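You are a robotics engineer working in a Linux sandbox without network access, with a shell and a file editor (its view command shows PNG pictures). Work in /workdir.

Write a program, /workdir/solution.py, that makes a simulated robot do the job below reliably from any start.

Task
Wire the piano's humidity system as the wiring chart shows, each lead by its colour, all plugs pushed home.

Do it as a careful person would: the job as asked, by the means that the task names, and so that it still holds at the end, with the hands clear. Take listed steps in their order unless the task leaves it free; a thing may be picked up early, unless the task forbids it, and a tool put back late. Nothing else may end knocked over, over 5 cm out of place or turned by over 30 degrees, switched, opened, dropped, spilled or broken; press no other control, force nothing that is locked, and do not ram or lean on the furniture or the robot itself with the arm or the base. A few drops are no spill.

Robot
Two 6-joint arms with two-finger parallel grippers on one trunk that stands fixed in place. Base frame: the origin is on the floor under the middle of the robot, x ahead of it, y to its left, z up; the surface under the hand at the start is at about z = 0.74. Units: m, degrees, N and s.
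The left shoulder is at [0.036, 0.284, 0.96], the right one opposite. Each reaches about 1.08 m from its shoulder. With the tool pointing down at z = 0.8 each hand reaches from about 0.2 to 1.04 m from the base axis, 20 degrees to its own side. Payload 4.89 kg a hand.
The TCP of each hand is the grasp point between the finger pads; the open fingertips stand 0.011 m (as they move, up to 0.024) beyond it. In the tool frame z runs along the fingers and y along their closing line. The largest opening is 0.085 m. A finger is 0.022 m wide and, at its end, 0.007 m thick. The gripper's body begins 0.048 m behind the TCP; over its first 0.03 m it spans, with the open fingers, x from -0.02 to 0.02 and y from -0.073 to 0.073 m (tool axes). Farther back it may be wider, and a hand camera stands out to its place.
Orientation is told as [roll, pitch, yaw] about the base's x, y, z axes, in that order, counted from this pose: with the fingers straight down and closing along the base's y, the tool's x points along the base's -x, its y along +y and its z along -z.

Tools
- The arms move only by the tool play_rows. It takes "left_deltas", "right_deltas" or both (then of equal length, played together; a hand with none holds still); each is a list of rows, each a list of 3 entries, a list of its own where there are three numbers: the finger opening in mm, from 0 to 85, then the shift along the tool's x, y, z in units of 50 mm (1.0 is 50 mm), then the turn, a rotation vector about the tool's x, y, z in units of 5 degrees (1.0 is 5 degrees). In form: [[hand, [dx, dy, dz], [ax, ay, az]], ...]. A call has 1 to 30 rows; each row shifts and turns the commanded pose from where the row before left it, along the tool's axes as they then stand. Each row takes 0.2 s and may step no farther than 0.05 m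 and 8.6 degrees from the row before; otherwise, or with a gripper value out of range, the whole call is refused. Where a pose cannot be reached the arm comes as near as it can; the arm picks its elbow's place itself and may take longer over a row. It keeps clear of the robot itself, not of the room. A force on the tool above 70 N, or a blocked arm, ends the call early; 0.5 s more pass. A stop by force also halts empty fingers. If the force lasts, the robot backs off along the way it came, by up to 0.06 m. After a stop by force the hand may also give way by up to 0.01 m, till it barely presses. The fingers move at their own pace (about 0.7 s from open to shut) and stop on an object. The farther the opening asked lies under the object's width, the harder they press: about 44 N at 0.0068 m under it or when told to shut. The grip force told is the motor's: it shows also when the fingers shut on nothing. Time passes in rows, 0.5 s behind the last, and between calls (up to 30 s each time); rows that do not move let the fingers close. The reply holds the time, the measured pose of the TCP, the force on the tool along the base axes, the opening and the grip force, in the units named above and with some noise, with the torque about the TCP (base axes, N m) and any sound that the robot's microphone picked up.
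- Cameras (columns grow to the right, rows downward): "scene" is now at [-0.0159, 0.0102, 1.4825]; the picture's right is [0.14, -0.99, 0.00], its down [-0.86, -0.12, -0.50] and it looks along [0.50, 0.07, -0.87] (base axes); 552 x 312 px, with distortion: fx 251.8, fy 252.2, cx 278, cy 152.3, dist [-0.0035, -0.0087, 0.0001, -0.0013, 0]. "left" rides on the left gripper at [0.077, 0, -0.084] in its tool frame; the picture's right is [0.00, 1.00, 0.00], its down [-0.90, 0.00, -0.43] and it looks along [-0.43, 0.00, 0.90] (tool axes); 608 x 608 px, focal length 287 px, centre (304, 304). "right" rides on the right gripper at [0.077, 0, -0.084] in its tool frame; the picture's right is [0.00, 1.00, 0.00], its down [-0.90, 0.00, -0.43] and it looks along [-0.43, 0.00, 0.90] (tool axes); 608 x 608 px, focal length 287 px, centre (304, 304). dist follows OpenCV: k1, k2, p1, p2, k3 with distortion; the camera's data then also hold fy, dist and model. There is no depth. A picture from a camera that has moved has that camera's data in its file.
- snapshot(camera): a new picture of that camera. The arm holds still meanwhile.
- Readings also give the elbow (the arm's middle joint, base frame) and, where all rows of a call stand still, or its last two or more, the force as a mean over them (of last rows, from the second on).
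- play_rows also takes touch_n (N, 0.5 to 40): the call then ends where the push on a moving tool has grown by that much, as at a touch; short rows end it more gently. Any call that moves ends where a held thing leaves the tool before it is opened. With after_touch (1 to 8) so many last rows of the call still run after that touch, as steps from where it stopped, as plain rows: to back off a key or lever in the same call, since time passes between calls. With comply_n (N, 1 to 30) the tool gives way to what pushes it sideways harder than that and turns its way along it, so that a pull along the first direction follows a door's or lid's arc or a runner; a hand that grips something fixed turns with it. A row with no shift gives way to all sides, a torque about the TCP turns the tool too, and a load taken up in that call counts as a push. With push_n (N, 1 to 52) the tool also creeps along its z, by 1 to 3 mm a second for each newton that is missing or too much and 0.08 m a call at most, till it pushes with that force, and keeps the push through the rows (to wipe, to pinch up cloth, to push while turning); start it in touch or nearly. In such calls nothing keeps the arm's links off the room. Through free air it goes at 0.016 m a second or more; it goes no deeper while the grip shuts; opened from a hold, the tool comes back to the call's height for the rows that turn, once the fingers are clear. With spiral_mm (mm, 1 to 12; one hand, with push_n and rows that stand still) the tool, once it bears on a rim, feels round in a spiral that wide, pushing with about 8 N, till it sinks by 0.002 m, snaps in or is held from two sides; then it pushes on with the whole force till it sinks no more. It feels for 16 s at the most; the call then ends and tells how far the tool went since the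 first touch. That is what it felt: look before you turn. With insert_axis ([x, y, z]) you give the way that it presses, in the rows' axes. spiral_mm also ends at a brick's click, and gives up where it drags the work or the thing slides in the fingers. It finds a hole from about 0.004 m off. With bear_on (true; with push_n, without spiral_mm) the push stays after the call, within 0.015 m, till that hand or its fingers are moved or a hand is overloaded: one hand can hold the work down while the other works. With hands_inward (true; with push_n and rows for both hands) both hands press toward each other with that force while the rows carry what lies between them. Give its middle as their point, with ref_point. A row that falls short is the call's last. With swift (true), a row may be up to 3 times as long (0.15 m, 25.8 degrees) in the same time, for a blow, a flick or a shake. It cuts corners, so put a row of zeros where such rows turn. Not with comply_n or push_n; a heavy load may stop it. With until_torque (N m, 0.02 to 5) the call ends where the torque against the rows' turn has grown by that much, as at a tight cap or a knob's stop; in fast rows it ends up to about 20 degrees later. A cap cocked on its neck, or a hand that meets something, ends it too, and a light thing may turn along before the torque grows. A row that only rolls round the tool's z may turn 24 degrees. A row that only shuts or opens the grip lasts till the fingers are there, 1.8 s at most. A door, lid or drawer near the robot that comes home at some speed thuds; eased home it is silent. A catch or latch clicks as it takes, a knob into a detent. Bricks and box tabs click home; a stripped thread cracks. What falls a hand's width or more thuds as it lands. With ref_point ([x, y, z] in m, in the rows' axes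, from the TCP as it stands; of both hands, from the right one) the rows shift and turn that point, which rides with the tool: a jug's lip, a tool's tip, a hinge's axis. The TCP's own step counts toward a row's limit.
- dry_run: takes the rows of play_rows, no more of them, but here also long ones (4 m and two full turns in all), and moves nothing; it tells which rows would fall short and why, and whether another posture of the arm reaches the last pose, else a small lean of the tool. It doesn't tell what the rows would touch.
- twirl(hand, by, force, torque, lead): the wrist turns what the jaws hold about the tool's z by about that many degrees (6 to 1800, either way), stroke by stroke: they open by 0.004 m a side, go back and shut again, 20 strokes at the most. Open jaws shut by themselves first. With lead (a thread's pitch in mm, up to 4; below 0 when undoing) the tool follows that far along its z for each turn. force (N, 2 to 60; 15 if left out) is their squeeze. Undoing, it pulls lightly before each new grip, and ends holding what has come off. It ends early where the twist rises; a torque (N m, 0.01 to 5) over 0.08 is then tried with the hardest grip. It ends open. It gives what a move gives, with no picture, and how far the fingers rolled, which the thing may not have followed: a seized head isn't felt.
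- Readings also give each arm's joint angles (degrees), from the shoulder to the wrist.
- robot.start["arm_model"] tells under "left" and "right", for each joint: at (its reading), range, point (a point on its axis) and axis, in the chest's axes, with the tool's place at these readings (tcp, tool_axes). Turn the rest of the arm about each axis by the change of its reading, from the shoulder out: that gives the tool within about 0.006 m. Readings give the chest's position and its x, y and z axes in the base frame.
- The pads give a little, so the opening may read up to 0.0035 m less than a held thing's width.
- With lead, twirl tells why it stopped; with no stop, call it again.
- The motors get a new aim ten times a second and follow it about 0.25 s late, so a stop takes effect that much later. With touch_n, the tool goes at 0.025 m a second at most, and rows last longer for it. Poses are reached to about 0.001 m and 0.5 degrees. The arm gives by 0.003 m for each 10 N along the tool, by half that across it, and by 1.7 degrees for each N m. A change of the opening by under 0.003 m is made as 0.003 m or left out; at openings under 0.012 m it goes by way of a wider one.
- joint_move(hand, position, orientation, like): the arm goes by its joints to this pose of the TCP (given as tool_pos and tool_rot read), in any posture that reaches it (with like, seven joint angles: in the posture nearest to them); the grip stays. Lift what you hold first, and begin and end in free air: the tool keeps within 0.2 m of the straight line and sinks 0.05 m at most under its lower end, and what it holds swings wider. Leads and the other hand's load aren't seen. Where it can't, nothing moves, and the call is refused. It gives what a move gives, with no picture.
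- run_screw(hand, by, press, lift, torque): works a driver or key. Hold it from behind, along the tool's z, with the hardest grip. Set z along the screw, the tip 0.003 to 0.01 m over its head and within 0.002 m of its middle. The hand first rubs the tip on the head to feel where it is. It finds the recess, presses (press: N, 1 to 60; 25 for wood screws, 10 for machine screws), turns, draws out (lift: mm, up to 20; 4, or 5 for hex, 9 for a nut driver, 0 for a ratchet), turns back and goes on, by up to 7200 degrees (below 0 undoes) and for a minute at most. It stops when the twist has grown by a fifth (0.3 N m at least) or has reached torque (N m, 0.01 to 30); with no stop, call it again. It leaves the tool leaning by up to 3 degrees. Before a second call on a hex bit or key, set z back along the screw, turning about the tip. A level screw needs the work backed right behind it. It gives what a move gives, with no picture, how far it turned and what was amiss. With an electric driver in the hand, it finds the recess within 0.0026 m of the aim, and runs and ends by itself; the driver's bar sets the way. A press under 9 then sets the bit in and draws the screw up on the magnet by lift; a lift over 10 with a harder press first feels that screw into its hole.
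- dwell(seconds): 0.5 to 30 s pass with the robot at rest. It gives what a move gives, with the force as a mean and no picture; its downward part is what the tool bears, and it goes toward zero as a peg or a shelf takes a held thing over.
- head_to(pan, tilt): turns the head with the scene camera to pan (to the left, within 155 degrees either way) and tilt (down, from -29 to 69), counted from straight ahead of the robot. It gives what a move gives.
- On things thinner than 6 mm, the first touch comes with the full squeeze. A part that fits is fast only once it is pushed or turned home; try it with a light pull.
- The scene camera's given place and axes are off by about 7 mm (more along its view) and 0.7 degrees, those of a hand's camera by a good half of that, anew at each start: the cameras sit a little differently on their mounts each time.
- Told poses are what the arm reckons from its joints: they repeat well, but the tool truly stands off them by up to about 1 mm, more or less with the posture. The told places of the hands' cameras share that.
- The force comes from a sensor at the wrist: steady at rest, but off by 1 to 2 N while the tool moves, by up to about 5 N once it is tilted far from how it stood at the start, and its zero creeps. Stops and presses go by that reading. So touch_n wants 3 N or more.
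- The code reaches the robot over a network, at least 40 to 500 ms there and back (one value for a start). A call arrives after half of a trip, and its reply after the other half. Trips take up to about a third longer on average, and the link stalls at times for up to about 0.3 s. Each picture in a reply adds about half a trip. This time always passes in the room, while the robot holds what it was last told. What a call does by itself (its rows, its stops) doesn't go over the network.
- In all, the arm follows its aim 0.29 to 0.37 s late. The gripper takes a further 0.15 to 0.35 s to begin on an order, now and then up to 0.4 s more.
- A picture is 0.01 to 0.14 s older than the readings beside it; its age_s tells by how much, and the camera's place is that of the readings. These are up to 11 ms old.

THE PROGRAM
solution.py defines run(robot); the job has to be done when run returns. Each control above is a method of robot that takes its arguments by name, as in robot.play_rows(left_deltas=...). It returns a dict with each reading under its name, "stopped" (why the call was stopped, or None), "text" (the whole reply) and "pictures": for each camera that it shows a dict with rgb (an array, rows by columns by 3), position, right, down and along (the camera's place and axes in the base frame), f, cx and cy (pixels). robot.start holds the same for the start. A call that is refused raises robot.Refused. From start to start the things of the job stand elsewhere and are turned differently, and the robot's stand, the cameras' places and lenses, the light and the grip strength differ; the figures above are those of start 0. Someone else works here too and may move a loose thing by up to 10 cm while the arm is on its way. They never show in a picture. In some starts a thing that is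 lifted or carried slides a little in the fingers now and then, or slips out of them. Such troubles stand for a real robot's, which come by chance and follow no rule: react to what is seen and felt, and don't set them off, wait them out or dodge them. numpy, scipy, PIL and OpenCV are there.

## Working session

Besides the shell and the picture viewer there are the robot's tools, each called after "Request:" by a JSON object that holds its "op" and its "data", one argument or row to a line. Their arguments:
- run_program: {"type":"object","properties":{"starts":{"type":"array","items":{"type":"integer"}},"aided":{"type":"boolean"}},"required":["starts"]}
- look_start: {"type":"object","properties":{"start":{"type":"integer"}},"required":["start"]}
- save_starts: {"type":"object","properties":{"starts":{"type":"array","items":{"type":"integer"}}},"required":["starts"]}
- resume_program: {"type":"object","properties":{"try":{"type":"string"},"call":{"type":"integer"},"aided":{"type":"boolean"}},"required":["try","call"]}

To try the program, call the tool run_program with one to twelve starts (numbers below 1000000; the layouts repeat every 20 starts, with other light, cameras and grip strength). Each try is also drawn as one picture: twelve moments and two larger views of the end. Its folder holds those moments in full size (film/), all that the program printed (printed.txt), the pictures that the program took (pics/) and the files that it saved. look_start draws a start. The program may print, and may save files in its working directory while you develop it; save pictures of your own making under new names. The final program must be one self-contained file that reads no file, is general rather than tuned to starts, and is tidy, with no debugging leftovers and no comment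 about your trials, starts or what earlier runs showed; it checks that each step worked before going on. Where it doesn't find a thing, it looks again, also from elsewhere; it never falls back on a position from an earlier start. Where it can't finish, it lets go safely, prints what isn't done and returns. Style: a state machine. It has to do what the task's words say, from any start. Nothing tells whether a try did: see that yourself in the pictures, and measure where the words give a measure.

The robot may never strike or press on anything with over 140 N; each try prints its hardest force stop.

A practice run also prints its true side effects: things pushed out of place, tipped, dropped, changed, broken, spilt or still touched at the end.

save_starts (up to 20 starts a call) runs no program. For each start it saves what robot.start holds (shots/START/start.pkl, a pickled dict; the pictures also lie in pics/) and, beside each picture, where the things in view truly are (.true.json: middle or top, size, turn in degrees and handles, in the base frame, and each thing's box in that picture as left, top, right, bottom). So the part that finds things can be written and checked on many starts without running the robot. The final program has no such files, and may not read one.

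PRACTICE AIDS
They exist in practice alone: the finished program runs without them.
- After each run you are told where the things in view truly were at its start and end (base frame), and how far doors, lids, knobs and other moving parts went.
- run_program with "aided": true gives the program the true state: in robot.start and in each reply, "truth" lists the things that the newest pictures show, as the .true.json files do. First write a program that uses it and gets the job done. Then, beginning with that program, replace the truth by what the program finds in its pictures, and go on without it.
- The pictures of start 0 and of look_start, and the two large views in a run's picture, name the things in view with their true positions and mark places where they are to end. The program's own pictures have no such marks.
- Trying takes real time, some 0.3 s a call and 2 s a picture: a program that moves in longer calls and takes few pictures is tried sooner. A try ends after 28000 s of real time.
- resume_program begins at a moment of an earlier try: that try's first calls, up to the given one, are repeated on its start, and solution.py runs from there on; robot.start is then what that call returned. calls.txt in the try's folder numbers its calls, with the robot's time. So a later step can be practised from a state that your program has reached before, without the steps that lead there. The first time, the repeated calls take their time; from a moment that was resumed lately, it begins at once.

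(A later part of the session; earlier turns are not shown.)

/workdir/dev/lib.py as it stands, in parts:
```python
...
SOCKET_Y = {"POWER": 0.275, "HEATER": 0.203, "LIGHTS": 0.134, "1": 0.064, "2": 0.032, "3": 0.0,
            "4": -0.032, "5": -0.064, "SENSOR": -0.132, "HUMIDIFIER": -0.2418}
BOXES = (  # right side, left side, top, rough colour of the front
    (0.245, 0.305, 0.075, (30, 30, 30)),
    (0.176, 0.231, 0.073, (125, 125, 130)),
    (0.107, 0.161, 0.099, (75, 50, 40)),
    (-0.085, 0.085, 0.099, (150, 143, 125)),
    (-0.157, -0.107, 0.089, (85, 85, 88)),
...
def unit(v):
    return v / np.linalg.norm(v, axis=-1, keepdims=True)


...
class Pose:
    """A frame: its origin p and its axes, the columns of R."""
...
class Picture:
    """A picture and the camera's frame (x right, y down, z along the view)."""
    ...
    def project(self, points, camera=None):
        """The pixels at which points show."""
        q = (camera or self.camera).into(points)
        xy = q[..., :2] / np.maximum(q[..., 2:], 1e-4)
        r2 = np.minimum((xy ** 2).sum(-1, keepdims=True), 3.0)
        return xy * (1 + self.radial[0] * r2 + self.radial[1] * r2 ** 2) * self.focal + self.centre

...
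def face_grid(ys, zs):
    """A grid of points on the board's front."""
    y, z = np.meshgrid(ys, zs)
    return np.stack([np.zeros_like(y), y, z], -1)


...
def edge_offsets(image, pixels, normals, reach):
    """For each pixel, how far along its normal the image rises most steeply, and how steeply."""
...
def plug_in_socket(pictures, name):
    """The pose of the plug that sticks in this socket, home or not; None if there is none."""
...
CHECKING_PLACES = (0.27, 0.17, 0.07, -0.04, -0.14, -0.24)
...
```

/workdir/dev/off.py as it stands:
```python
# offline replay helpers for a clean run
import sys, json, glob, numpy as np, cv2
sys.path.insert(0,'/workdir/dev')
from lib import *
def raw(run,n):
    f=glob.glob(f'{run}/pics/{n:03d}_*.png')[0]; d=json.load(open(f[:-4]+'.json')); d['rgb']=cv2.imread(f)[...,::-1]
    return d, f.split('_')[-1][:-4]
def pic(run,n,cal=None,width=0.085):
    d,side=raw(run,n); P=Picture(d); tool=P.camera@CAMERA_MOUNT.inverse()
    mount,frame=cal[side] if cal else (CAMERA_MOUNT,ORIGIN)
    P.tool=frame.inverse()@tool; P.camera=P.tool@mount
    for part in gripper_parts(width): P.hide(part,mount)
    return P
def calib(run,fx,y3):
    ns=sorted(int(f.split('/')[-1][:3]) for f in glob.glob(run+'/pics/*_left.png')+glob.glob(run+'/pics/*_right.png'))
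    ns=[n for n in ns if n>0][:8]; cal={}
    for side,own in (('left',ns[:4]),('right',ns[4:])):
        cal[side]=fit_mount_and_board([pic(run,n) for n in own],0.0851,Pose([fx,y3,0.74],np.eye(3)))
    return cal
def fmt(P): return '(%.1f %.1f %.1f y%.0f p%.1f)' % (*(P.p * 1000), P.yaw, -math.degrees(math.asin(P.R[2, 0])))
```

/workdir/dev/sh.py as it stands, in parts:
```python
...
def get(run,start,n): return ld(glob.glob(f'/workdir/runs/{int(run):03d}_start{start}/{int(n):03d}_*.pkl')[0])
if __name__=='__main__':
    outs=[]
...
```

Request:
{"op": "run_program", "data": {
  "starts": [52,53,54,55,56,57,58,59,64,65,66,71]
}}

```text
start 52: the program ran to its end; ended at 616 s after 263 calls; force stops 0; side effects: none; picture: runs/021_start52/film.png
truly, at the start (base frame, m): black lead middle [0.381, 0.132, 0.743]; black plug middle [0.382, 0.346, 0.747], turned 0.0 degrees; black plug middle [0.378, -0.081, 0.747], turned 180.0 degrees; red lead middle [0.548, -0.016, 0.743]; red plug middle [0.539, 0.198, 0.747], turned 3.0 degrees; red plug middle [0.56, -0.229, 0.747], turned -177.0 degrees; white lead middle [0.337, 0.091, 0.743]; white plug middle [0.342, 0.306, 0.747], turned -1.0 degrees; white plug middle [0.331, -0.125, 0.747], turned 179.0 degrees; yellow lead middle [0.526, 0.117, 0.743]; yellow plug middle [0.512, 0.333, 0.747], turned 4.0 degrees; yellow plug middle [0.541, -0.098, 0.747], turned -176.0 degrees; blue lead middle [0.447, -0.019, 0.743]; blue plug middle [0.414, 0.193, 0.747], turned 9.0 degrees; blue plug middle [0.479, -0.23, 0.747], turned -171.0 degrees; pedal box cover middle [0.482, 0.495, 0.768], turned 0.0 degrees
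truly, at the end (base frame, m): black lead middle [0.475, 0.208, 0.762]; black plug middle [0.571, 0.33, 0.782], turned -90.0 degrees; black plug middle [0.57, 0.087, 0.783], turned -90.0 degrees; red lead middle [0.474, 0.139, 0.76]; red plug middle [0.571, 0.258, 0.782], turned -90.0 degrees; red plug middle [0.571, 0.023, 0.782], turned -90.0 degrees; white lead middle [0.46, 0.158, 0.762]; white plug middle [0.572, 0.189, 0.782], turned -90.0 degrees; white plug middle [0.572, 0.119, 0.782], turned -90.0 degrees; yellow lead middle [0.462, -0.039, 0.764]; yellow plug middle [0.573, -0.009, 0.782], turned 90.0 degrees; yellow plug middle [0.573, -0.077, 0.782], turned 90.0 degrees; blue lead middle [0.473, -0.067, 0.769]; blue plug middle [0.571, 0.055, 0.782], turned -90.0 degrees; blue plug middle [0.571, -0.187, 0.782], turned -90.0 degrees; key brush middle [0.375, -0.635, 0.77], turned -70.0 degrees
filled 10 rounds 14 sounds {'snap': 1, 'heard': 10} fails {}

start 53: the program ran to its end; ended at 728 s after 342 calls; force stops 0; side effects: none; picture: runs/021_start53/film.png
truly, at the start (base frame, m): black lead middle [0.33, -0.056, 0.743]; black plug middle [0.318, 0.158, 0.747], turned 3.0 degrees; black plug middle [0.34, -0.269, 0.747], turned -177.0 degrees; red lead middle [0.438, 0.021, 0.744]; red plug middle [0.42, 0.232, 0.747], turned 0.0 degrees; red plug middle [0.511, -0.175, 0.747], turned -146.0 degrees; white lead middle [0.314, -0.15, 0.743]; white plug middle [0.314, 0.065, 0.747], turned 0.0 degrees; white plug middle [0.314, -0.366, 0.747], turned -180.0 degrees; yellow lead middle [0.481, -0.084, 0.743]; yellow plug middle [0.502, 0.13, 0.747], turned -6.0 degrees; yellow plug middle [0.5, -0.296, 0.747],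 turned -163.0 degrees; blue lead middle [0.425, -0.176, 0.743]; blue plug middle [0.387, 0.034, 0.747], turned 10.0 degrees; blue plug middle [0.464, -0.386, 0.747], turned -167.0 degrees; key cleaner bottle middle [0.4, -0.62, 0.788], turned -90.0 degrees
truly, at the end (base frame, m): black lead middle [0.425, 0.059, 0.761]; black plug middle [0.52, 0.18, 0.782], turned -90.0 degrees; black plug middle [0.521, -0.063, 0.782], turned -90.0 degrees; red lead middle [0.43, -0.024, 0.759]; red plug middle [0.521, 0.108, 0.782], turned -90.0 degrees; red plug middle [0.521, -0.127, 0.782], turned -91.0 degrees; white lead middle [0.41, 0.008, 0.762]; white plug middle [0.522, 0.039, 0.782], turned -90.0 degrees; white plug middle [0.522, -0.031, 0.782], turned -90.0 degrees; yellow lead middle [0.418, -0.173, 0.759]; yellow plug middle [0.523, -0.159, 0.782], turned -90.0 degrees; yellow plug middle [0.523, -0.227, 0.782], turned -90.0 degrees; blue lead middle [0.429, -0.212, 0.757]; blue plug middle [0.521, -0.095, 0.782], turned -90.0 degrees; blue plug middle [0.521, -0.337, 0.782], turned -90.0 degrees; polish bottle middle [0.325, -0.62, 0.799], turned -90.0 degrees
filled 10 rounds 20 sounds {'snap': 0, 'heard': 10} fails {'reach:blue:cord': 2, 'push:red:body': 1}

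start 54: the program ran to its end; ended at 572 s after 263 calls; force stops 0; side effects: none; picture: runs/021_start54/film.png
truly, at the start (base frame, m): black lead middle [0.462, 0.159, 0.744]; black plug middle [0.517, 0.364, 0.747], turned -18.0 degrees; black plug middle [0.441, -0.052, 0.747], turned -177.0 degrees; red lead middle [0.482, 0.134, 0.743]; red plug middle [0.447, 0.343, 0.747], turned 0.0 degrees; red plug middle [0.524, -0.074, 0.747], turned -175.0 degrees; white lead middle [0.398, 0.053, 0.743]; white plug middle [0.403, 0.268, 0.747], turned -2.0 degrees; white plug middle [0.392, -0.162, 0.747], turned 178.0 degrees; yellow lead middle [0.568, 0.036, 0.743]; yellow plug middle [0.546, 0.251, 0.747], turned 6.0 degrees; yellow plug middle [0.59, -0.179, 0.747], turned -174.0 degrees; blue lead middle [0.483, -0.036, 0.744]; blue plug middle [0.61, 0.116, 0.747], turned -63.0 degrees; blue plug middle [0.44, -0.239, 0.747], turned 174.0 degrees; pedal box cover middle [0.532, 0.495, 0.768], turned 0.0 degrees
truly, at the end (base frame, m): black lead middle [0.526, 0.209, 0.76]; black plug middle [0.621, 0.33, 0.782], turned -90.0 degrees; black plug middle [0.621, 0.087, 0.782], turned -91.0 degrees; red lead middle [0.525, 0.136, 0.76]; red plug middle [0.621, 0.023, 0.782], turned -90.0 degrees; white lead middle [0.51, 0.158, 0.762]; white plug middle [0.622, 0.189, 0.782], turned -90.0 degrees; white plug middle [0.622, 0.119, 0.782], turned -90.0 degrees; yellow lead middle [0.522, -0.012, 0.761]; yellow plug middle [0.623, -0.009, 0.782], turned -91.0 degrees; yellow plug middle [0.623, -0.077, 0.782], turned -90.0 degrees; blue lead middle [0.527, -0.058, 0.763]; blue plug middle [0.621, 0.055, 0.782], turned -90.0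 degrees; blue plug middle [0.62, -0.187, 0.782], turned -90.0 degrees; key brush middle [0.425, -0.635, 0.77], turned -70.0 degrees; polish bottle middle [0.425, -0.47, 0.799], turned -90.0 degrees
filled 10 rounds 14 sounds {'snap': 1, 'heard': 10} fails {}

start 55: the program ran to its end; ended at 541 s after 279 calls; force stops 0; side effects: none; picture: runs/021_start55/film.png
truly, at the start (base frame, m): black lead middle [0.484, 0.187, 0.745]; black plug middle [0.425, 0.392, 0.747], turned 13.0 degrees; black plug middle [0.535, -0.02, 0.747], turned -167.0 degrees; red lead middle [0.475, 0.132, 0.743]; red plug middle [0.49, 0.343, 0.747], turned 5.0 degrees; red plug middle [0.462, -0.08, 0.747], turned -177.0 degrees; white lead middle [0.345, 0.091, 0.743]; white plug middle [0.343, 0.306, 0.747], turned 1.0 degrees; white plug middle [0.347, -0.125, 0.747], turned -179.0 degrees; yellow lead middle [0.521, 0.059, 0.743]; yellow plug middle [0.542, 0.275, 0.747], turned -6.0 degrees; yellow plug middle [0.5, -0.156, 0.747], turned 174.0 degrees; blue lead middle [0.411, 0.103, 0.743]; blue plug middle [0.417, 0.317, 0.747], turned -2.0 degrees; blue plug middle [0.405, -0.11, 0.747], turned 178.0 degrees; pedal box cover middle [0.482, 0.545, 0.768], turned 0.0 degrees
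truly, at the end (base frame, m): black lead middle [0.474, 0.257, 0.763]; black plug middle [0.571, 0.137, 0.782], turned -90.0 degrees; red lead middle [0.474, 0.189, 0.759]; red plug middle [0.571, 0.308, 0.782], turned -90.0 degrees; red plug middle [0.57, 0.073, 0.782], turned -90.0 degrees; white lead middle [0.46, 0.208, 0.762]; white plug middle [0.572, 0.239, 0.782], turned -90.0 degrees; white plug middle [0.572, 0.169, 0.782], turned -90.0 degrees; yellow lead middle [0.512, 0.044, 0.757]; yellow plug middle [0.573, 0.041, 0.782], turned -90.0 degrees; yellow plug middle [0.572, -0.027, 0.782], turned -90.0 degrees; blue lead middle [0.475, -0.016, 0.76]; blue plug middle [0.571, 0.105, 0.782], turned -90.0 degrees; blue plug middle [0.571, -0.137, 0.782], turned -90.0 degrees; key brush middle [0.375, -0.585, 0.77], turned -70.0 degrees; brass paste tin middle [0.375, -0.495, 0.761], turned -90.0 degrees
filled 10 rounds 15 sounds {'snap': 0, 'heard': 10} fails {'push:blue:body': 1}

start 56: the program ran to its end; ended at 654 s after 358 calls; force stops 0; side effects: none; picture: runs/021_start56/film.png
truly, at the start (base frame, m): black lead middle [0.364, 0.038, 0.743]; black plug middle [0.395, 0.25, 0.747], turned -9.0 degrees; black plug middle [0.331, -0.173, 0.747], turned 171.0 degrees; red lead middle [0.459, 0.057, 0.743]; red plug middle [0.511, 0.265, 0.747], turned -14.0 degrees; red plug middle [0.411, -0.151, 0.747], turned 169.0 degrees; white lead middle [0.276, -0.101, 0.743]; white plug middle [0.277, 0.114, 0.747], turned 0.0 degrees; white plug middle [0.275, -0.317, 0.747], turned 180.0 degrees; yellow lead middle [0.497, -0.088, 0.743]; yellow plug middle [0.493, 0.128, 0.747], turned 1.0 degrees; yellow plug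 middle [0.501, -0.304, 0.747], turned -179.0 degrees; blue lead middle [0.393, -0.074, 0.743]; blue plug middle [0.369, 0.139, 0.747], turned 6.0 degrees; blue plug middle [0.417, -0.286, 0.747], turned -174.0 degrees; felt buffer middle [0.612, 0.35, 0.749], turned -90.0 degrees
truly, at the end (base frame, m): black lead middle [0.425, 0.108, 0.762]; black plug middle [0.521, 0.23, 0.782], turned -90.0 degrees; black plug middle [0.52, -0.013, 0.782], turned -90.0 degrees; red lead middle [0.426, 0.034, 0.758]; red plug middle [0.521, 0.158, 0.782], turned -90.0 degrees; red plug middle [0.521, -0.077, 0.782], turned -90.0 degrees; white lead middle [0.41, 0.058, 0.762]; white plug middle [0.522, 0.089, 0.782], turned -90.0 degrees; white plug middle [0.523, 0.019, 0.782], turned -90.0 degrees; yellow lead middle [0.42, -0.121, 0.759]; yellow plug middle [0.523, -0.109, 0.782], turned -90.0 degrees; yellow plug middle [0.523, -0.177, 0.782], turned -90.0 degrees; blue lead middle [0.423, -0.166, 0.764]; blue plug middle [0.521, -0.045, 0.782], turned -89.0 degrees; blue plug middle [0.521, -0.287, 0.782], turned -90.0 degrees; polish bottle middle [0.325, -0.57, 0.799], turned -90.0 degrees
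filled 10 rounds 19 sounds {'snap': 0, 'heard': 10} fails {'push:blue:body': 1, 'push:yellow:body': 2}

start 57: the program ran to its end; ended at 551 s after 264 calls; force stops 0; side effects: none; picture: runs/021_start57/film.png
truly, at the start (base frame, m): black lead middle [0.384, -0.09, 0.743]; black plug middle [0.372, 0.123, 0.747], turned 3.0 degrees; black plug middle [0.394, -0.304, 0.747], turned -177.0 degrees; red lead middle [0.504, -0.118, 0.744]; red plug middle [0.475, 0.092, 0.747], turned -1.0 degrees; red plug middle [0.547, -0.326, 0.747], turned -175.0 degrees; white lead middle [0.332, -0.046, 0.743]; white plug middle [0.334, 0.17, 0.747], turned 0.0 degrees; white plug middle [0.33, -0.261, 0.747], turned 180.0 degrees; yellow lead middle [0.516, 0.014, 0.744]; yellow plug middle [0.518, 0.228, 0.747], turned -4.0 degrees; yellow plug middle [0.466, -0.186, 0.751], turned 143.0 degrees; blue lead middle [0.506, -0.073, 0.744]; blue plug middle [0.568, 0.131, 0.747], turned -13.0 degrees; blue plug middle [0.455, -0.279, 0.747], turned 174.0 degrees; felt buffer middle [0.662, 0.35, 0.749], turned -90.0 degrees
truly, at the end (base frame, m): black lead middle [0.476, 0.109, 0.76]; black plug middle [0.571, 0.23, 0.782], turned -90.0 degrees; black plug middle [0.571, -0.013, 0.782], turned -90.0 degrees; red lead middle [0.483, 0.023, 0.762]; red plug middle [0.571, 0.158, 0.782], turned -90.0 degrees; red plug middle [0.571, -0.077, 0.782], turned -90.0 degrees; white lead middle [0.46, 0.058, 0.761]; white plug middle [0.572, 0.089, 0.782], turned -90.0 degrees; white plug middle [0.572, 0.019, 0.781], turned -90.0 degrees; yellow lead middle [0.49, -0.086, 0.767]; yellow plug middle [0.573, -0.109, 0.782], turned -91.0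 degrees; yellow plug middle [0.573, -0.177, 0.782], turned -90.0 degrees; blue lead middle [0.478, -0.159, 0.758]; blue plug middle [0.571, -0.045, 0.782], turned -90.0 degrees; blue plug middle [0.571, -0.287, 0.782], turned -90.0 degrees; polish bottle middle [0.375, -0.57, 0.799], turned -90.0 degrees
filled 10 rounds 14 sounds {'snap': 1, 'heard': 10} fails {}

start 58: the program ran to its end; ended at 786 s after 457 calls; force stops 0; side effects: none; picture: runs/021_start58/film.png
truly, at the start (base frame, m): black lead middle [0.377, -0.011, 0.743]; black plug middle [0.43, 0.196, 0.747], turned -15.0 degrees; black plug middle [0.322, -0.218, 0.747], turned 165.0 degrees; red lead middle [0.46, 0.005, 0.743]; red plug middle [0.495, 0.216, 0.747], turned -9.0 degrees; red plug middle [0.428, -0.207, 0.747], turned 171.0 degrees; white lead middle [0.309, -0.156, 0.743]; white plug middle [0.309, 0.06, 0.747], turned 0.0 degrees; white plug middle [0.309, -0.371, 0.747], turned -180.0 degrees; yellow lead middle [0.461, -0.116, 0.743]; yellow plug middle [0.461, 0.099, 0.747], turned 4.0 degrees; yellow plug middle [0.456, -0.332, 0.747], turned 179.0 degrees; blue lead middle [0.377, -0.171, 0.743]; blue plug middle [0.372, 0.043, 0.747], turned 3.0 degrees; blue plug middle [0.381, -0.385, 0.747], turned -179.0 degrees; felt buffer middle [0.612, 0.3, 0.749], turned -90.0 degrees
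truly, at the end (base frame, m): black lead middle [0.441, 0.033, 0.766]; black plug middle [0.521, 0.18, 0.782], turned -90.0 degrees; black plug middle [0.521, -0.063, 0.782], turned -89.0 degrees; red lead middle [0.43, -0.009, 0.759]; red plug middle [0.521, 0.108, 0.782], turned -91.0 degrees; red plug middle [0.52, -0.127, 0.782], turned -90.0 degrees; white lead middle [0.409, 0.003, 0.761]; white plug middle [0.522, 0.039, 0.782], turned -90.0 degrees; white plug middle [0.522, -0.031, 0.782], turned -90.0 degrees; yellow lead middle [0.432, -0.156, 0.764]; yellow plug middle [0.523, -0.159, 0.782], turned 89.0 degrees; yellow plug middle [0.523, -0.227, 0.782], turned 90.0 degrees; blue lead middle [0.425, -0.213, 0.766]; blue plug middle [0.521, -0.095, 0.782], turned 90.0 degrees; blue plug middle [0.521, -0.337, 0.782], turned 90.0 degrees; polish bottle middle [0.325, -0.62, 0.799], turned -90.0 degrees
filled 10 rounds 26 sounds {'snap': 0, 'heard': 14} fails {'shift:yellow:ends': 3, 'reach:yellow:cord': 1, 'push:red:body': 6, 'push:black:body': 1}

start 59: the program ran to its end; ended at 612 s after 316 calls; force stops 0; side effects: none; picture: runs/021_start59/film.png
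truly, at the start (base frame, m): black lead middle [0.375, 0.14, 0.743]; black plug middle [0.417, 0.349, 0.747], turned -10.0 degrees; black plug middle [0.352, -0.07, 0.747], turned -177.0 degrees; red lead middle [0.415, 0.073, 0.743]; red plug middle [0.42, 0.287, 0.747], turned -2.0 degrees; red plug middle [0.414, -0.14, 0.747], turned -179.0 degrees; white lead middle [0.31, -0.015, 0.743]; white plug middle [0.288, 0.199, 0.747], turned 6.0 degrees; white plug middle [0.332, -0.23, 0.747], turned -174.0 degrees; yellow lead middle [0.474, 0.118, 0.743]; yellow plug middle [0.496, 0.333, 0.747], turned -6.0 degrees; yellow plug middle [0.452, -0.097, 0.747], turned 174.0 degrees; blue lead middle [0.386, 0.004, 0.744]; blue plug middle [0.367, 0.216, 0.747], turned -2.0 degrees; blue plug middle [0.41, -0.209, 0.747], turned -174.0 degrees; felt buffer middle [0.612, 0.45, 0.749], turned -90.0 degrees
truly, at the end (base frame, m): black lead middle [0.425, 0.209, 0.764]; black plug middle [0.521, 0.33, 0.782], turned 90.0 degrees; black plug middle [0.521, 0.087, 0.782], turned 90.0 degrees; red lead middle [0.426, 0.135, 0.758]; red plug middle [0.521, 0.258, 0.782], turned -89.0 degrees; red plug middle [0.52, 0.023, 0.781], turned -92.0 degrees; white lead middle [0.409, 0.16, 0.761]; white plug middle [0.522, 0.189, 0.782], turned -90.0 degrees; white plug middle [0.522, 0.119, 0.782], turned -90.0 degrees; yellow lead middle [0.42, -0.01, 0.759]; yellow plug middle [0.523, -0.009, 0.782], turned -90.0 degrees; yellow plug middle [0.523, -0.077, 0.782], turned -90.0 degrees; blue lead middle [0.424, -0.067, 0.763]; blue plug middle [0.521, 0.055, 0.782], turned -90.0 degrees; blue plug middle [0.521, -0.187, 0.782], turned -90.0 degrees; key brush middle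 [0.325, -0.635, 0.77], turned -70.0 degrees
filled 10 rounds 18 sounds {'snap': 0, 'heard': 10} fails {'reach:blue:body': 1, 'push:blue:body': 1}

start 64: the program ran to its end; ended at 540 s after 280 calls; force stops 0; side effects: none; picture: runs/021_start64/film.png
truly, at the start (base frame, m): black lead middle [0.379, -0.008, 0.743]; black plug middle [0.382, 0.206, 0.747], turned -1.0 degrees; black plug middle [0.374, -0.221, 0.747], turned 179.0 degrees; red lead middle [0.492, -0.049, 0.745]; red plug middle [0.493, 0.159, 0.747], turned 17.0 degrees; red plug middle [0.47, -0.26, 0.747], turned -176.0 degrees; white lead middle [0.368, -0.097, 0.743]; white plug middle [0.372, 0.118, 0.747], turned -2.0 degrees; white plug middle [0.364, -0.313, 0.747], turned 179.0 degrees; yellow lead middle [0.509, 0.063, 0.743]; yellow plug middle [0.5, 0.279, 0.747], turned 2.0 degrees; yellow plug middle [0.526, -0.152, 0.747], turned -173.0 degrees; blue lead middle [0.481, -0.033, 0.743]; blue plug middle [0.434, 0.175, 0.747], turned 3.0 degrees; blue plug middle [0.533, -0.239, 0.747], turned -167.0 degrees; felt buffer middle [0.662, 0.35, 0.749], turned -90.0 degrees
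truly, at the end (base frame, m): black lead middle [0.474, 0.108, 0.762]; black plug middle [0.57, 0.23, 0.781], turned -90.0 degrees; black plug middle [0.571, -0.013, 0.782], turned -90.0 degrees; red lead middle [0.476, 0.031, 0.764]; red plug middle [0.571, 0.158, 0.782], turned 91.0 degrees; red plug middle [0.571, -0.077, 0.782], turned 90.0 degrees; white lead middle [0.459, 0.058, 0.762]; white plug middle [0.571, 0.089, 0.782], turned -90.0 degrees; white plug middle [0.572, 0.019, 0.782], turned -90.0 degrees; yellow lead middle [0.476, -0.104, 0.762]; yellow plug middle [0.573, -0.109, 0.782], turned -90.0 degrees; yellow plug middle [0.573, -0.177, 0.782], turned -90.0 degrees; blue lead middle [0.476, -0.159, 0.764]; blue plug middle [0.57, -0.045, 0.782], turned -91.0 degrees; blue plug middle [0.571, -0.287, 0.782], turned -90.0 degrees; polish bottle middle [0.375, -0.57, 0.799], turned -90.0 degrees
filled 10 rounds 16 sounds {'snap': 1, 'heard': 10} fails {'reach:yellow:cord': 2, 'reach:yellow:ends': 1}

start 65: the program ran to its end; ended at 598 s after 317 calls; force stops 0; side effects: none; picture: runs/021_start65/film.png
truly, at the start (base frame, m): black lead middle [0.393, 0.242, 0.743]; black plug middle [0.459, 0.445, 0.747], turned -17.0 degrees; black plug middle [0.325, 0.039, 0.747], turned 162.0 degrees; red lead middle [0.426, 0.12, 0.743]; red plug middle [0.405, 0.332, 0.747], turned 12.0 degrees; red plug middle [0.426, -0.093, 0.747], turned -180.0 degrees; white lead middle [0.29, 0.075, 0.743]; white plug middle [0.297, 0.291, 0.747], turned -2.0 degrees; white plug middle [0.283, -0.14, 0.747], turned 178.0 degrees; yellow lead middle [0.491, 0.075, 0.743]; yellow plug middle [0.502, 0.29, 0.747], turned -3.0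 degrees; yellow plug middle [0.479, -0.141, 0.747], turned 177.0 degrees; blue lead middle [0.373, 0.081, 0.744]; blue plug middle [0.392, 0.294, 0.747], turned -5.0 degrees; blue plug middle [0.351, -0.131, 0.747], turned 174.0 degrees; felt buffer middle [0.612, 0.5, 0.749], turned -90.0 degrees
truly, at the end (base frame, m): black lead middle [0.439, 0.231, 0.765]; black plug middle [0.52, 0.379, 0.782], turned -86.0 degrees; black plug middle [0.521, 0.137, 0.782], turned -89.0 degrees; red lead middle [0.428, 0.183, 0.757]; red plug middle [0.521, 0.308, 0.782], turned -90.0 degrees; red plug middle [0.52, 0.073, 0.782], turned -90.0 degrees; white lead middle [0.409, 0.208, 0.761]; white plug middle [0.521, 0.239, 0.782], turned -90.0 degrees; white plug middle [0.521, 0.169, 0.782], turned -90.0 degrees; yellow lead middle [0.421, 0.036, 0.76]; yellow plug middle [0.523, 0.041, 0.782], turned -91.0 degrees; yellow plug middle [0.523, -0.027, 0.782], turned -90.0 degrees; blue lead middle [0.438, 0.005, 0.761]; blue plug middle [0.521, 0.105, 0.782], turned -90.0 degrees; blue plug middle [0.521, -0.137, 0.782], turned -91.0 degrees; key brush middle [0.325, -0.585, 0.77], turned -70.0 degrees
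filled 10 rounds 18 sounds {'snap': 0, 'heard': 10} fails {'shift:blue:cord': 1, 'push:red:body': 1}

start 66: the program ran to its end; ended at 572 s after 304 calls; force stops 0; side effects: none; picture: runs/021_start66/film.png
truly, at the start (base frame, m): black lead middle [0.469, 0.047, 0.743]; black plug middle [0.45, 0.26, 0.747], turned 6.0 degrees; black plug middle [0.483, -0.166, 0.747], turned -175.0 degrees; red lead middle [0.498, -0.085, 0.743]; red plug middle [0.498, 0.128, 0.747], turned 1.0 degrees; red plug middle [0.493, -0.299, 0.747], turned 178.0 degrees; white lead middle [0.29, -0.049, 0.743]; white plug middle [0.283, 0.167, 0.747], turned 2.0 degrees; white plug middle [0.296, -0.264, 0.747], turned -178.0 degrees; yellow lead middle [0.473, -0.076, 0.745]; yellow plug middle [0.515, 0.135, 0.747], turned -16.0 degrees; yellow plug middle [0.463, -0.291, 0.747], turned -180.0 degrees; blue lead middle [0.364, 0.033, 0.743]; blue plug middle [0.356, 0.246, 0.747], turned 2.0 degrees; blue plug middle [0.372, -0.181, 0.747], turned -178.0 degrees; key cleaner bottle middle [0.4, -0.57, 0.788], turned -90.0 degrees
truly, at the end (base frame, m): black lead middle [0.428, 0.104, 0.762]; black plug middle [0.521, 0.23, 0.782], turned -90.0 degrees; black plug middle [0.521, -0.013, 0.782], turned -91.0 degrees; red lead middle [0.423, 0.039, 0.76]; red plug middle [0.521, 0.158, 0.782], turned -91.0 degrees; red plug middle [0.521, -0.077, 0.782], turned -90.0 degrees; white lead middle [0.41, 0.058, 0.761]; white plug middle [0.522, 0.089, 0.781], turned -90.0 degrees; white plug middle [0.522, 0.019, 0.782], turned -90.0 degrees; yellow lead middle [0.446, -0.085, 0.767]; yellow plug middle [0.523, -0.109, 0.782], turned -91.0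 degrees; yellow plug middle [0.523, -0.177, 0.782], turned -90.0 degrees; blue lead middle [0.425, -0.166, 0.763]; blue plug middle [0.521, -0.045, 0.782], turned -90.0 degrees; blue plug middle [0.521, -0.287, 0.782], turned -90.0 degrees; polish bottle middle [0.325, -0.57, 0.799], turned -90.0 degrees
filled 10 rounds 18 sounds {'snap': 1, 'heard': 10} fails {'reach:yellow:ends': 1, 'inspect:red:None': 1}

start 71: the program ran to its end; ended at 501 s after 237 calls; force stops 0; side effects: none; picture: runs/021_start71/film.png
truly, at the start (base frame, m): black lead middle [0.323, -0.153, 0.744]; black plug middle [0.319, 0.06, 0.747], turned -2.0 degrees; black plug middle [0.32, -0.367, 0.747], turned -180.0 degrees; red lead middle [0.472, -0.173, 0.743]; red plug middle [0.458, 0.036, 0.747], turned -11.0 degrees; red plug middle [0.506, -0.381, 0.747], turned -179.0 degrees; white lead middle [0.344, 0.014, 0.743]; white plug middle [0.393, 0.223, 0.747], turned -11.0 degrees; white plug middle [0.284, -0.192, 0.747], turned 169.0 degrees; yellow lead middle [0.469, -0.059, 0.744]; yellow plug middle [0.49, 0.156, 0.747], turned -5.0 degrees; yellow plug middle [0.441, -0.273, 0.747], turned 174.0 degrees; blue lead middle [0.417, -0.096, 0.743]; blue plug middle [0.437, 0.117, 0.747], turned -7.0 degrees; blue plug middle [0.395, -0.309, 0.747], turned 174.0 degrees; key cleaner bottle middle [0.4, -0.62, 0.788], turned -90.0 degrees
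truly, at the end (base frame, m): black lead middle [0.425, 0.059, 0.764]; black plug middle [0.521, 0.18, 0.782], turned -90.0 degrees; black plug middle [0.521, -0.063, 0.783], turned -90.0 degrees; red lead middle [0.462, -0.044, 0.769]; red plug middle [0.52, 0.107, 0.782], turned -86.0 degrees; red plug middle [0.521, -0.127, 0.782], turned -90.0 degrees; white lead middle [0.415, 0.02, 0.762]; white plug middle [0.522, 0.039, 0.782], turned -90.0 degrees; white plug middle [0.522, -0.031, 0.782], turned -90.0 degrees; yellow lead middle [0.429, -0.172, 0.762]; yellow plug middle [0.523, -0.159, 0.782], turned -90.0 degrees; yellow plug middle [0.523, -0.227, 0.782], turned -90.0 degrees; blue lead middle [0.424, -0.215, 0.764]; blue plug middle [0.52, -0.095, 0.783], turned -90.0 degrees; blue plug middle [0.52, -0.337, 0.782], turned -90.0 degrees; polish bottle middle [0.325, -0.62, 0.799], turned -90.0 degrees
filled 10 rounds 12 sounds {'snap': 1, 'heard': 10} fails {}
```

```bash
cd /workdir/runs; for s in 53 55 56 59 65; do echo "== $s"; grep -B7 -A7 "FAIL in push" 021_start$s/log.txt | grep -v "let_go\|survey =>\|inspect =>\|reach =>" | cut -c1-150; done
```

```text
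== 53
[637s c292 #79] push => LET_GO  gap -0.2 w15.9 F [ 0.   1.6 -2.6] at [-20.  64.  62.] (cpu 0.0)
   check POWER (0.4 -0.3 0.9 y0 p1.9) [1.0, 1.0, 0.78]
   check HEATER (-0.8 -0.3 0.8 y1 p1.2) [1.0, 1.0, 0.72]
[651s c299 #81] verify => RETAKE  (cpu 0.4)
[663s c305 #81] retake => PUSH  (cpu 0.0)
   FAIL in push line 1250 red body
[670s c310 #81] push => LET_GO  gap -2.2 w14.1 F [-3.1  0.6  1.7] at [-20. 203.  61.] (cpu 0.0)
   check HEATER (0.7 -0.2 0.3 y0 p0.3) [1.0, 1.0, 0.49]
   check LIGHTS (0.8 0.0 0.5 y-0 p1.2) [1.0, 1.0, 0.65]
   check 1 (0.3 0.3 0.7 y-0 p2.0) [0.92, 0.92, 0.59]
   check 2 (0.4 0.2 0.4 y-0 p0.3) [1.0, 1.0, 0.66]
== 55
   check 3 (0.3 -0.1 0.1 y-0 p-1.0) [1.0, 0.69, 0.59]
   check 4 (0.1 -0.2 0.7 y0 p0.8) [1.0, 1.0, 0.48]
   check 5 (0.6 -0.1 0.0 y0 p-0.1) [1.0, 1.0, 0.46]
   check SENSOR (-0.1 -0.2 -0.1 y0 p-0.1) [1.0, 1.0, 0.55]
   check HUMIDIFIER (-0.5 -0.2 0.6 y-0 p-0.5) [1.0, 1.0, 0.61]
[484s c245 #70] verify => RETAKE  (cpu 1.7)
[494s c251 #70] retake => PUSH  (cpu 0.0)
   FAIL in push line 1250 blue body
[502s c256 #70] push => LET_GO  gap -0.6 w13.6 F [-0.7 -0.   0.1] at [ -22. -242.   62.] (cpu 0.0)
   check HUMIDIFIER (0.5 -0.3 0.5 y-0 p0.0) [1.0, 1.0, 0.58]
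[510s c262 #72] verify => SURVEY  (cpu 0.2)
   check POWER (0.7 -0.1 -0.4 y0 p-0.5) [1.0, 1.0, 0.83]
== 56
   check 3 (0.1 -0.2 0.8 y1 p-0.2) [1.0, 1.0, 0.56]
   check 4 (0.2 0.1 1.1 y-0 p0.1) [1.0, 1.0, 0.69]
   check 5 (-0.4 0.3 -0.1 y-0 p0.9) [1.0, 1.0, 0.56]
   check SENSOR (-0.4 -0.2 -0.4 y0 p-0.4) [1.0, 1.0, 0.57]
   check HUMIDIFIER (-0.6 0.1 1.4 y-1 p1.5) [0.97, 0.98, 0.61]
[532s c276 #81] verify => RETAKE  (cpu 1.7)
[542s c282 #81] retake => PUSH  (cpu 0.0)
   FAIL in push line 1250 blue body
[549s c287 #81] push => LET_GO  gap -2.9 w14.0 F [-2.1 -0.4  1.6] at [ -20. -242.   61.] (cpu 0.0)
   check HUMIDIFIER (0.5 0.2 0.1 y-1 p0.2) [1.0, 0.69, 0.6]
[555s c293 #83] verify => SURVEY  (cpu 0.2)
   check POWER (0.4 0.1 0.5 y-0 p1.0) [1.0, 1.0, 0.79]
--
   check 1 (0.7 0.2 0.1 y-0 p0.7) [0.73, 0.73, 0.73]
   check 2 (-0.2 -0.1 -0.2 y0 p0.4) [1.0, 1.0, 0.66]
   check 3 (0.2 -0.0 -0.0 y1 p-0.4) [1.0, 1.0, 0.61]
   check 4 (0.3 0.0 0.0 y0 p-0.3) [1.0, 1.0, 0.52]
   check 5 (-0.7 0.1 0.5 y-0 p1.1) [1.0, 1.0, 0.56]
[577s c305 #88] verify => RETAKE  (cpu 1.3)
[586s c311 #88] retake => PUSH  (cpu 0.0)
   FAIL in push line 1250 yellow body
[593s c316 #88] push => LET_GO  gap -1.7 w14.0 F [ 0.6 -1.2  1.4] at [-21. -64.  60.] (cpu 0.0)
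   check 5 (0.4 0.2 0.1 y-0 p0.0) [1.0, 1.0, 0.52]
   check SENSOR (-0.7 -0.1 0.4 y0 p0.2) [1.0, 1.0, 0.59]
[600s c322 #90] verify => RETAKE  (cpu 0.3)
[609s c328 #90] retake => PUSH  (cpu 0.0)
   FAIL in push line 1250 yellow body
[616s c333 #90] push => LET_GO  gap -2.7 w14.0 F [-1.6 -2.7  1.3] at [ -20. -132.   61.] (cpu 0.0)
   check SENSOR (0.4 -0.0 0.3 y-0 p-0.1) [1.0, 1.0, 0.54]
   check HUMIDIFIER (0.4 0.1 0.6 y-1 p0.2) [1.0, 0.65, 0.6]
[625s c341 #93] verify => SURVEY  (cpu 0.3)
== 59
   check HEATER (-0.0 0.4 0.2 y-0 p-0.5) [1.0, 1.0, 0.52]
   check LIGHTS (0.1 0.0 -0.6 y-0 p-1.5) [1.0, 1.0, 0.65]
   check 1 (0.1 0.1 -0.3 y-1 p-0.5) [0.96, 0.96, 0.63]
   check 2 (0.3 -0.1 -0.3 y0 p-0.6) [1.0, 1.0, 0.71]
   check 3 (-0.6 0.1 -0.1 y-0 p-0.7) [1.0, 1.0, 0.68]
[549s c278 #77] verify => RETAKE  (cpu 0.9)
[558s c284 #77] retake => PUSH  (cpu 0.0)
   FAIL in push line 1250 blue body
[565s c289 #77] push => LET_GO  gap -0.7 w13.6 F [-1.   0.7 -2.3] at [-22.   0.  62.] (cpu 0.0)
   check 3 (0.5 0.2 -0.2 y-0 p0.3) [1.0, 1.0, 0.57]
   check 4 (0.1 0.3 -1.0 y-1 p-2.3) [1.0, 1.0, 0.55]
   check 5 (0.4 0.3 0.4 y-0 p-0.2) [1.0, 1.0, 0.52]
   check SENSOR (0.6 0.2 0.5 y-0 p0.2) [1.0, 1.0, 0.52]
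== 65
[516s c267 #73] push => LET_GO  gap 0.1 w16.0 F [ 2.3  2.1 -2.1] at [-21.  64.  63.] (cpu 0.0)
   check POWER (0.2 -1.0 0.1 y4 p-1.1) [1.0, 1.0, 0.65]
   check HEATER (-0.9 -0.7 0.0 y3 p-0.8) [1.0, 1.0, 0.55]
[529s c274 #75] verify => RETAKE  (cpu 0.3)
[539s c280 #75] retake => PUSH  (cpu 0.0)
   FAIL in push line 1250 red body
[546s c285 #75] push => LET_GO  gap -0.5 w13.9 F [-0.4  1.9 -2.5] at [-22. 203.  62.] (cpu 0.0)
   check HEATER (0.1 0.2 0.4 y-0 p0.5) [1.0, 1.0, 0.51]
   check LIGHTS (-0.4 0.1 -0.5 y-1 p-0.8) [1.0, 1.0, 0.68]
   check 1 (-0.3 0.0 0.5 y-0 p2.5) [1.0, 1.0, 0.66]
   check 2 (0.4 0.0 -0.3 y0 p-0.4) [1.0, 1.0, 0.67]
```

```bash
cd /workdir/runs && awk '/FAIL in push/&&!s{s=NR} {l[NR]=$0} END{for(i=s-7;i<=NR;i++)print l[i]}' 021_start58/log.txt | grep -v "let_go\|survey =>\|inspect =>\|reach =>\|verify =>\|retake =>" | cut -c1-150 | head -75
```

```text
[489s c265 #73] push => LET_GO  gap -0.2 w16.1 F [ 0.1  0.3 -3.2] at [-21.  64.  61.] (cpu 0.0)
   check POWER (-0.4 0.2 -0.6 y1 p-0.7) [1.0, 1.0, 0.82]
   check HEATER (-1.3 0.4 -0.6 y-0 p-0.3) [1.0, 1.0, 0.55]
   FAIL in push line 1250 red body
[517s c283 #75] push => LET_GO  gap 1.0 w13.7 F [-1.  -0.6 -5.9] at [-23. 203.  62.] (cpu 0.0)
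   check HEATER (-1.1 0.3 -0.3 y-0 p0.0) [1.0, 1.0, 0.71]
   FAIL in push line 1250 red body
[539s c299 #77] push => LET_GO  gap 1.1 w13.7 F [-2.6  0.3 -0.9] at [-24. 203.  61.] (cpu 0.0)
   check HEATER (-1.1 0.3 -0.2 y0 p0.6) [1.0, 1.0, 0.56]
   ! 559.2 ['heard: pop'] (array([-0.7,  0.2, -0.7]), 0.0139)
[559s c312 #79] pull_out => CARRY  (cpu 0.0)
   fit #80 (-91.8 203.7 42.1 y-0 p2.1) q1.00 d (0.8 -0.1 -0.2 y-0 p1.8)
[567s c314 #80] carry => WIPE  w13.9 F [-2.1 -0.1 -1.1] at [-102.  204.   61.] (cpu 0.1)
[573s c315 #80] wipe => INSERT  (cpu 0.0)
   socket [ 0.  -0.1 -0.5]
[577s c318 #81] insert => PUSH  (cpu 0.0)
[581s c320 #81] push => LET_GO  gap -0.4 w13.7 F [-4.6  0.4  0.4] at [-24. 203.  60.] (cpu 0.0)
   check POWER (-0.3 0.2 -0.5 y1 p-0.5) [1.0, 1.0, 0.76]
   check HEATER (-1.1 0.4 -0.6 y-0 p-0.3) [1.0, 1.0, 0.74]
   FAIL in push line 1250 red body
[605s c337 #83] push => LET_GO  gap 0.9 w13.7 F [-2.1 -2.6 -1.4] at [-23. 203.  60.] (cpu 0.0)
   check HEATER (-1.2 0.6 -0.4 y-0 p0.5) [1.0, 1.0, 0.56]
   FAIL in push line 1250 red body
[628s c354 #85] push => LET_GO  gap -0.1 w13.7 F [-3.5 -0.  -1.9] at [-23. 203.  61.] (cpu 0.0)
   check HEATER (-1.2 0.2 -0.1 y0 p1.0) [0.98, 0.98, 0.57]
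   ! 646.4 ['heard: pop'] (array([-1.3,  0.5, -0.7]), 0.0137)
[646s c367 #87] pull_out => CARRY  (cpu 0.0)
   fit #88 (-92.3 203.0 41.5 y0 p2.0) q1.00 d (0.9 -0.1 -0.1 y0 p1.9)
[654s c369 #88] carry => WIPE  w13.7 F [-1.3  0.5 -0.4] at [-103.  203.   60.] (cpu 0.1)
[660s c370 #88] wipe => INSERT  (cpu 0.0)
   socket [ 0.  -0.1 -0.5]
[664s c373 #89] insert => PUSH  (cpu 0.0)
[669s c375 #89] push => LET_GO  gap -0.2 w13.7 F [-2.3  0.3 -0.4] at [-24. 203.  60.] (cpu 0.0)
   check POWER (-0.4 0.1 -0.6 y1 p-0.9) [1.0, 1.0, 0.67]
   check HEATER (-1.1 0.4 -0.7 y-0 p-0.3) [1.0, 1.0, 0.75]
   FAIL in push line 1250 red body
[692s c392 #91] push => LET_GO  gap 0.6 w13.7 F [-5.  -2.7  0. ] at [-23. 203.  61.] (cpu 0.0)
   check HEATER (-1.1 0.5 -0.3 y-0 p0.3) [1.0, 1.0, 0.68]
   FAIL in push line 1250 red body
[714s c409 #93] push => LET_GO  gap -0.3 w13.7 F [-4.4 -2.6 -0.7] at [-23. 203.  60.] (cpu 0.0)
   check HEATER (-1.3 0.5 0.1 y-1 p0.6) [1.0, 1.0, 0.66]
   check LIGHTS (0.1 0.1 -0.3 y-1 p-0.2) [0.82, 0.86, 0.58]
   check 1 (0.3 -0.2 0.0 y0 p1.0) [0.98, 0.98, 0.98]
   check 2 (0.7 -0.2 -0.2 y1 p-0.4) [1.0, 1.0, 0.63]
   check 3 (0.8 0.1 0.3 y-0 p0.4) [1.0, 1.0, 0.58]
   check 4 (0.3 0.0 -0.0 y0 p-0.9) [1.0, 1.0, 0.57]
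   check 5 (0.4 0.4 0.4 y-1 p0.5) [1.0, 1.0, 0.51]
   check SENSOR (0.5 0.1 0.4 y-0 p0.1) [1.0, 1.0, 0.5]
   check HUMIDIFIER (0.3 0.1 0.6 y-0 p0.4) [1.0, 1.0, 0.58]
   check POWER (-0.6 -0.1 -0.5 y1 p-0.7) [1.0, 1.0, 0.69]
   FAIL in push line 1250 black body
[760s c440 #101] push => LET_GO  gap 0.4 w13.9 F [-1.4 -0.4 -2.9] at [-23. 275.  61.] (cpu 0.0)
   check POWER (-0.3 0.2 -0.2 y-0 p-0.2) [1.0, 1.0, 0.67]
   check HEATER (-1.2 0.6 -0.0 y-1 p1.0) [1.0, 1.0, 0.56]
   check LIGHTS (0.1 0.1 0.0 y-0 p-0.3) [0.9, 0.94, 0.59]
   check 1 (0.1 -0.2 -0.3 y0 p0.5) [1.0, 1.0, 1.0]
   check 2 (0.5 -0.2 -0.4 y1 p-0.6) [1.0, 1.0, 0.65]
   check 3 (0.5 0.2 0.1 y-0 p0.2) [1.0, 1.0, 0.56]
   check 4 (0.1 -0.1 -0.4 y0 p-0.9) [1.0, 1.0, 0.57]
   check 5 (0.4 0.3 0.3 y-1 p0.3) [1.0, 1.0, 0.44]
   check SENSOR (0.4 -0.0 0.3 y-0 p-0.0) [1.0, 1.0, 0.5]
   check HUMIDIFIER (0.4 -0.1 0.2 y-0 p0.4) [1.0, 0.68, 0.58]
[782s c455 #107] put_back => LET_GO  (cpu 0.0)
[786s c457 #107] finish => None  (cpu 0.0)
Not done: the red lead's plug is not home in socket HEATER.
```

```bash
cd /workdir/dev && cat > t21.py <<'EOF'
from off import *
import pickle, re, os
from collections import defaultdict
def load(f):
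    d=pickle.load(open(f,'rb')); cam=Pose(*d['cam'])
    P=Picture(dict(rgb=d['rgb'],right=cam.R[:,0],down=cam.R[:,1],along=cam.R[:,2],position=cam.p,f=287.,cx=304,cy=304))
    P.hidden=d['hidden'].copy(); return P
def edge_x(pictures,name,dbg=False):
    right,left,top,_=next(b for b in BOXES if b[0]<SOCKET_Y[name]<b[1])
    ys=np.linspace(max(right+0.005,SOCKET_Y[name]-0.03),min(left-0.005,SOCKET_Y[name]+0.03),25)
    pts=face_grid(ys,[top])[0]; xs=[]; sl=[]
    for P in pictures:
        px=P.project(pts); step=P.project(pts+(0.001,0,0))-px
        off,s=edge_offsets(np.log(P.rgb.mean(-1)+25),px,unit(step),4.5)
        xs.append(np.median(off/np.linalg.norm(step,axis=1))); sl.append(np.median(s))
    return xs,sl
if __name__=='__main__':
    R=defaultdict(list)
    for run in sorted(glob.glob('/workdir/runs/017_*')+glob.glob('/workdir/runs/021_*')+glob.glob('/workdir/runs/015_*')):
        fs=sorted(glob.glob(run+'/*_verify_*.pkl'))[-6:]
        Ps=[load(f) for f in fs]
        if len(Ps)<6 or max(abs(P.camera.p[1]-y) for P,y in zip(Ps,CHECKING_PLACES))>0.02: print('skip',run); continue
        row=[]
        for name in SOCKET_Y:
            two=sorted(Ps,key=lambda P:abs(P.camera.p[1]-SOCKET_Y[name]))[:2]
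            xs,sl=edge_x(two,name)
            keep=[P.hidden.copy() for P in two]; plug=plug_in_socket(two,name)
            for P,h in zip(two,keep): P.hidden=h
            if plug is None: row.append(None); continue
            g=(plug.p[0]+0.013)*1000; R[name].append((g,*xs,*sl,int(run[-2:])))
    pickle.dump(dict(R),open('t21.pkl','wb'))
    for n,r in R.items():
        r=np.array(r); e=r[:,1:3].mean(1); d=r[:,0]-e
        print('%-10s n%d abs %.2f±%.2f [%.1f %.1f] edge %.2f±%.2f diff12 %.2f rel %.2f±%.2f [%.1f(%d) %.1f(%d)] slope min %.3f med %.3f'%(n,len(r),r[:,0].mean(),r[:,0].std(),r[:,0].min(),r[:,0].max(),e.mean(),e.std(),(r[:,1]-r[:,2]).std(),d.mean(),d.std(),d.min(),r[d.argmin(),5],d.max(),r[d.argmax(),5],r[:,3:5].min(),np.median(r[:,3:5])))
EOF
python3 t21.py
```

```text
POWER      n32 abs 0.37±0.43 [-1.2 1.0] edge -2.03±0.78 diff12 0.69 rel 2.40±0.93 [-0.9(24) 3.3(71)] slope min 0.128 med 0.374
HEATER     n32 abs 0.16±0.38 [-1.2 0.8] edge -0.18±0.34 diff12 0.20 rel 0.34±0.23 [-0.5(71) 0.7(37)] slope min 0.138 med 0.240
LIGHTS     n32 abs 0.35±0.45 [-0.8 1.0] edge 0.83±0.49 diff12 0.84 rel -0.48±0.61 [-2.0(64) 0.7(71)] slope min 0.093 med 0.112
1          n32 abs 0.27±0.48 [-1.5 0.9] edge -0.22±0.21 diff12 0.34 rel 0.50±0.41 [-0.7(58) 1.0(34)] slope min 0.089 med 0.157
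2          n32 abs 0.33±0.19 [-0.1 0.7] edge -0.35±0.16 diff12 0.24 rel 0.69±0.19 [0.1(56) 1.0(32)] slope min 0.177 med 0.263
3          n32 abs 0.19±0.31 [-0.6 0.6] edge -0.41±0.17 diff12 0.24 rel 0.60±0.29 [0.0(29) 1.1(31)] slope min 0.195 med 0.327
4          n32 abs 0.19±0.39 [-1.6 0.6] edge -0.22±0.15 diff12 0.22 rel 0.40±0.36 [-1.4(26) 0.9(31)] slope min 0.144 med 0.259
5          n32 abs 0.30±0.31 [-0.3 0.9] edge -0.06±0.16 diff12 0.25 rel 0.35±0.29 [-0.2(27) 0.8(26)] slope min 0.109 med 0.157
SENSOR     n32 abs 0.47±0.20 [-0.2 0.9] edge 0.09±0.14 diff12 0.28 rel 0.37±0.20 [-0.3(55) 0.7(24)] slope min 0.103 med 0.140
HUMIDIFIER n32 abs 0.43±0.56 [-1.4 1.3] edge 0.65±0.23 diff12 0.21 rel -0.22±0.56 [-1.8(23) 0.6(31)] slope min 0.075 med 0.106
```

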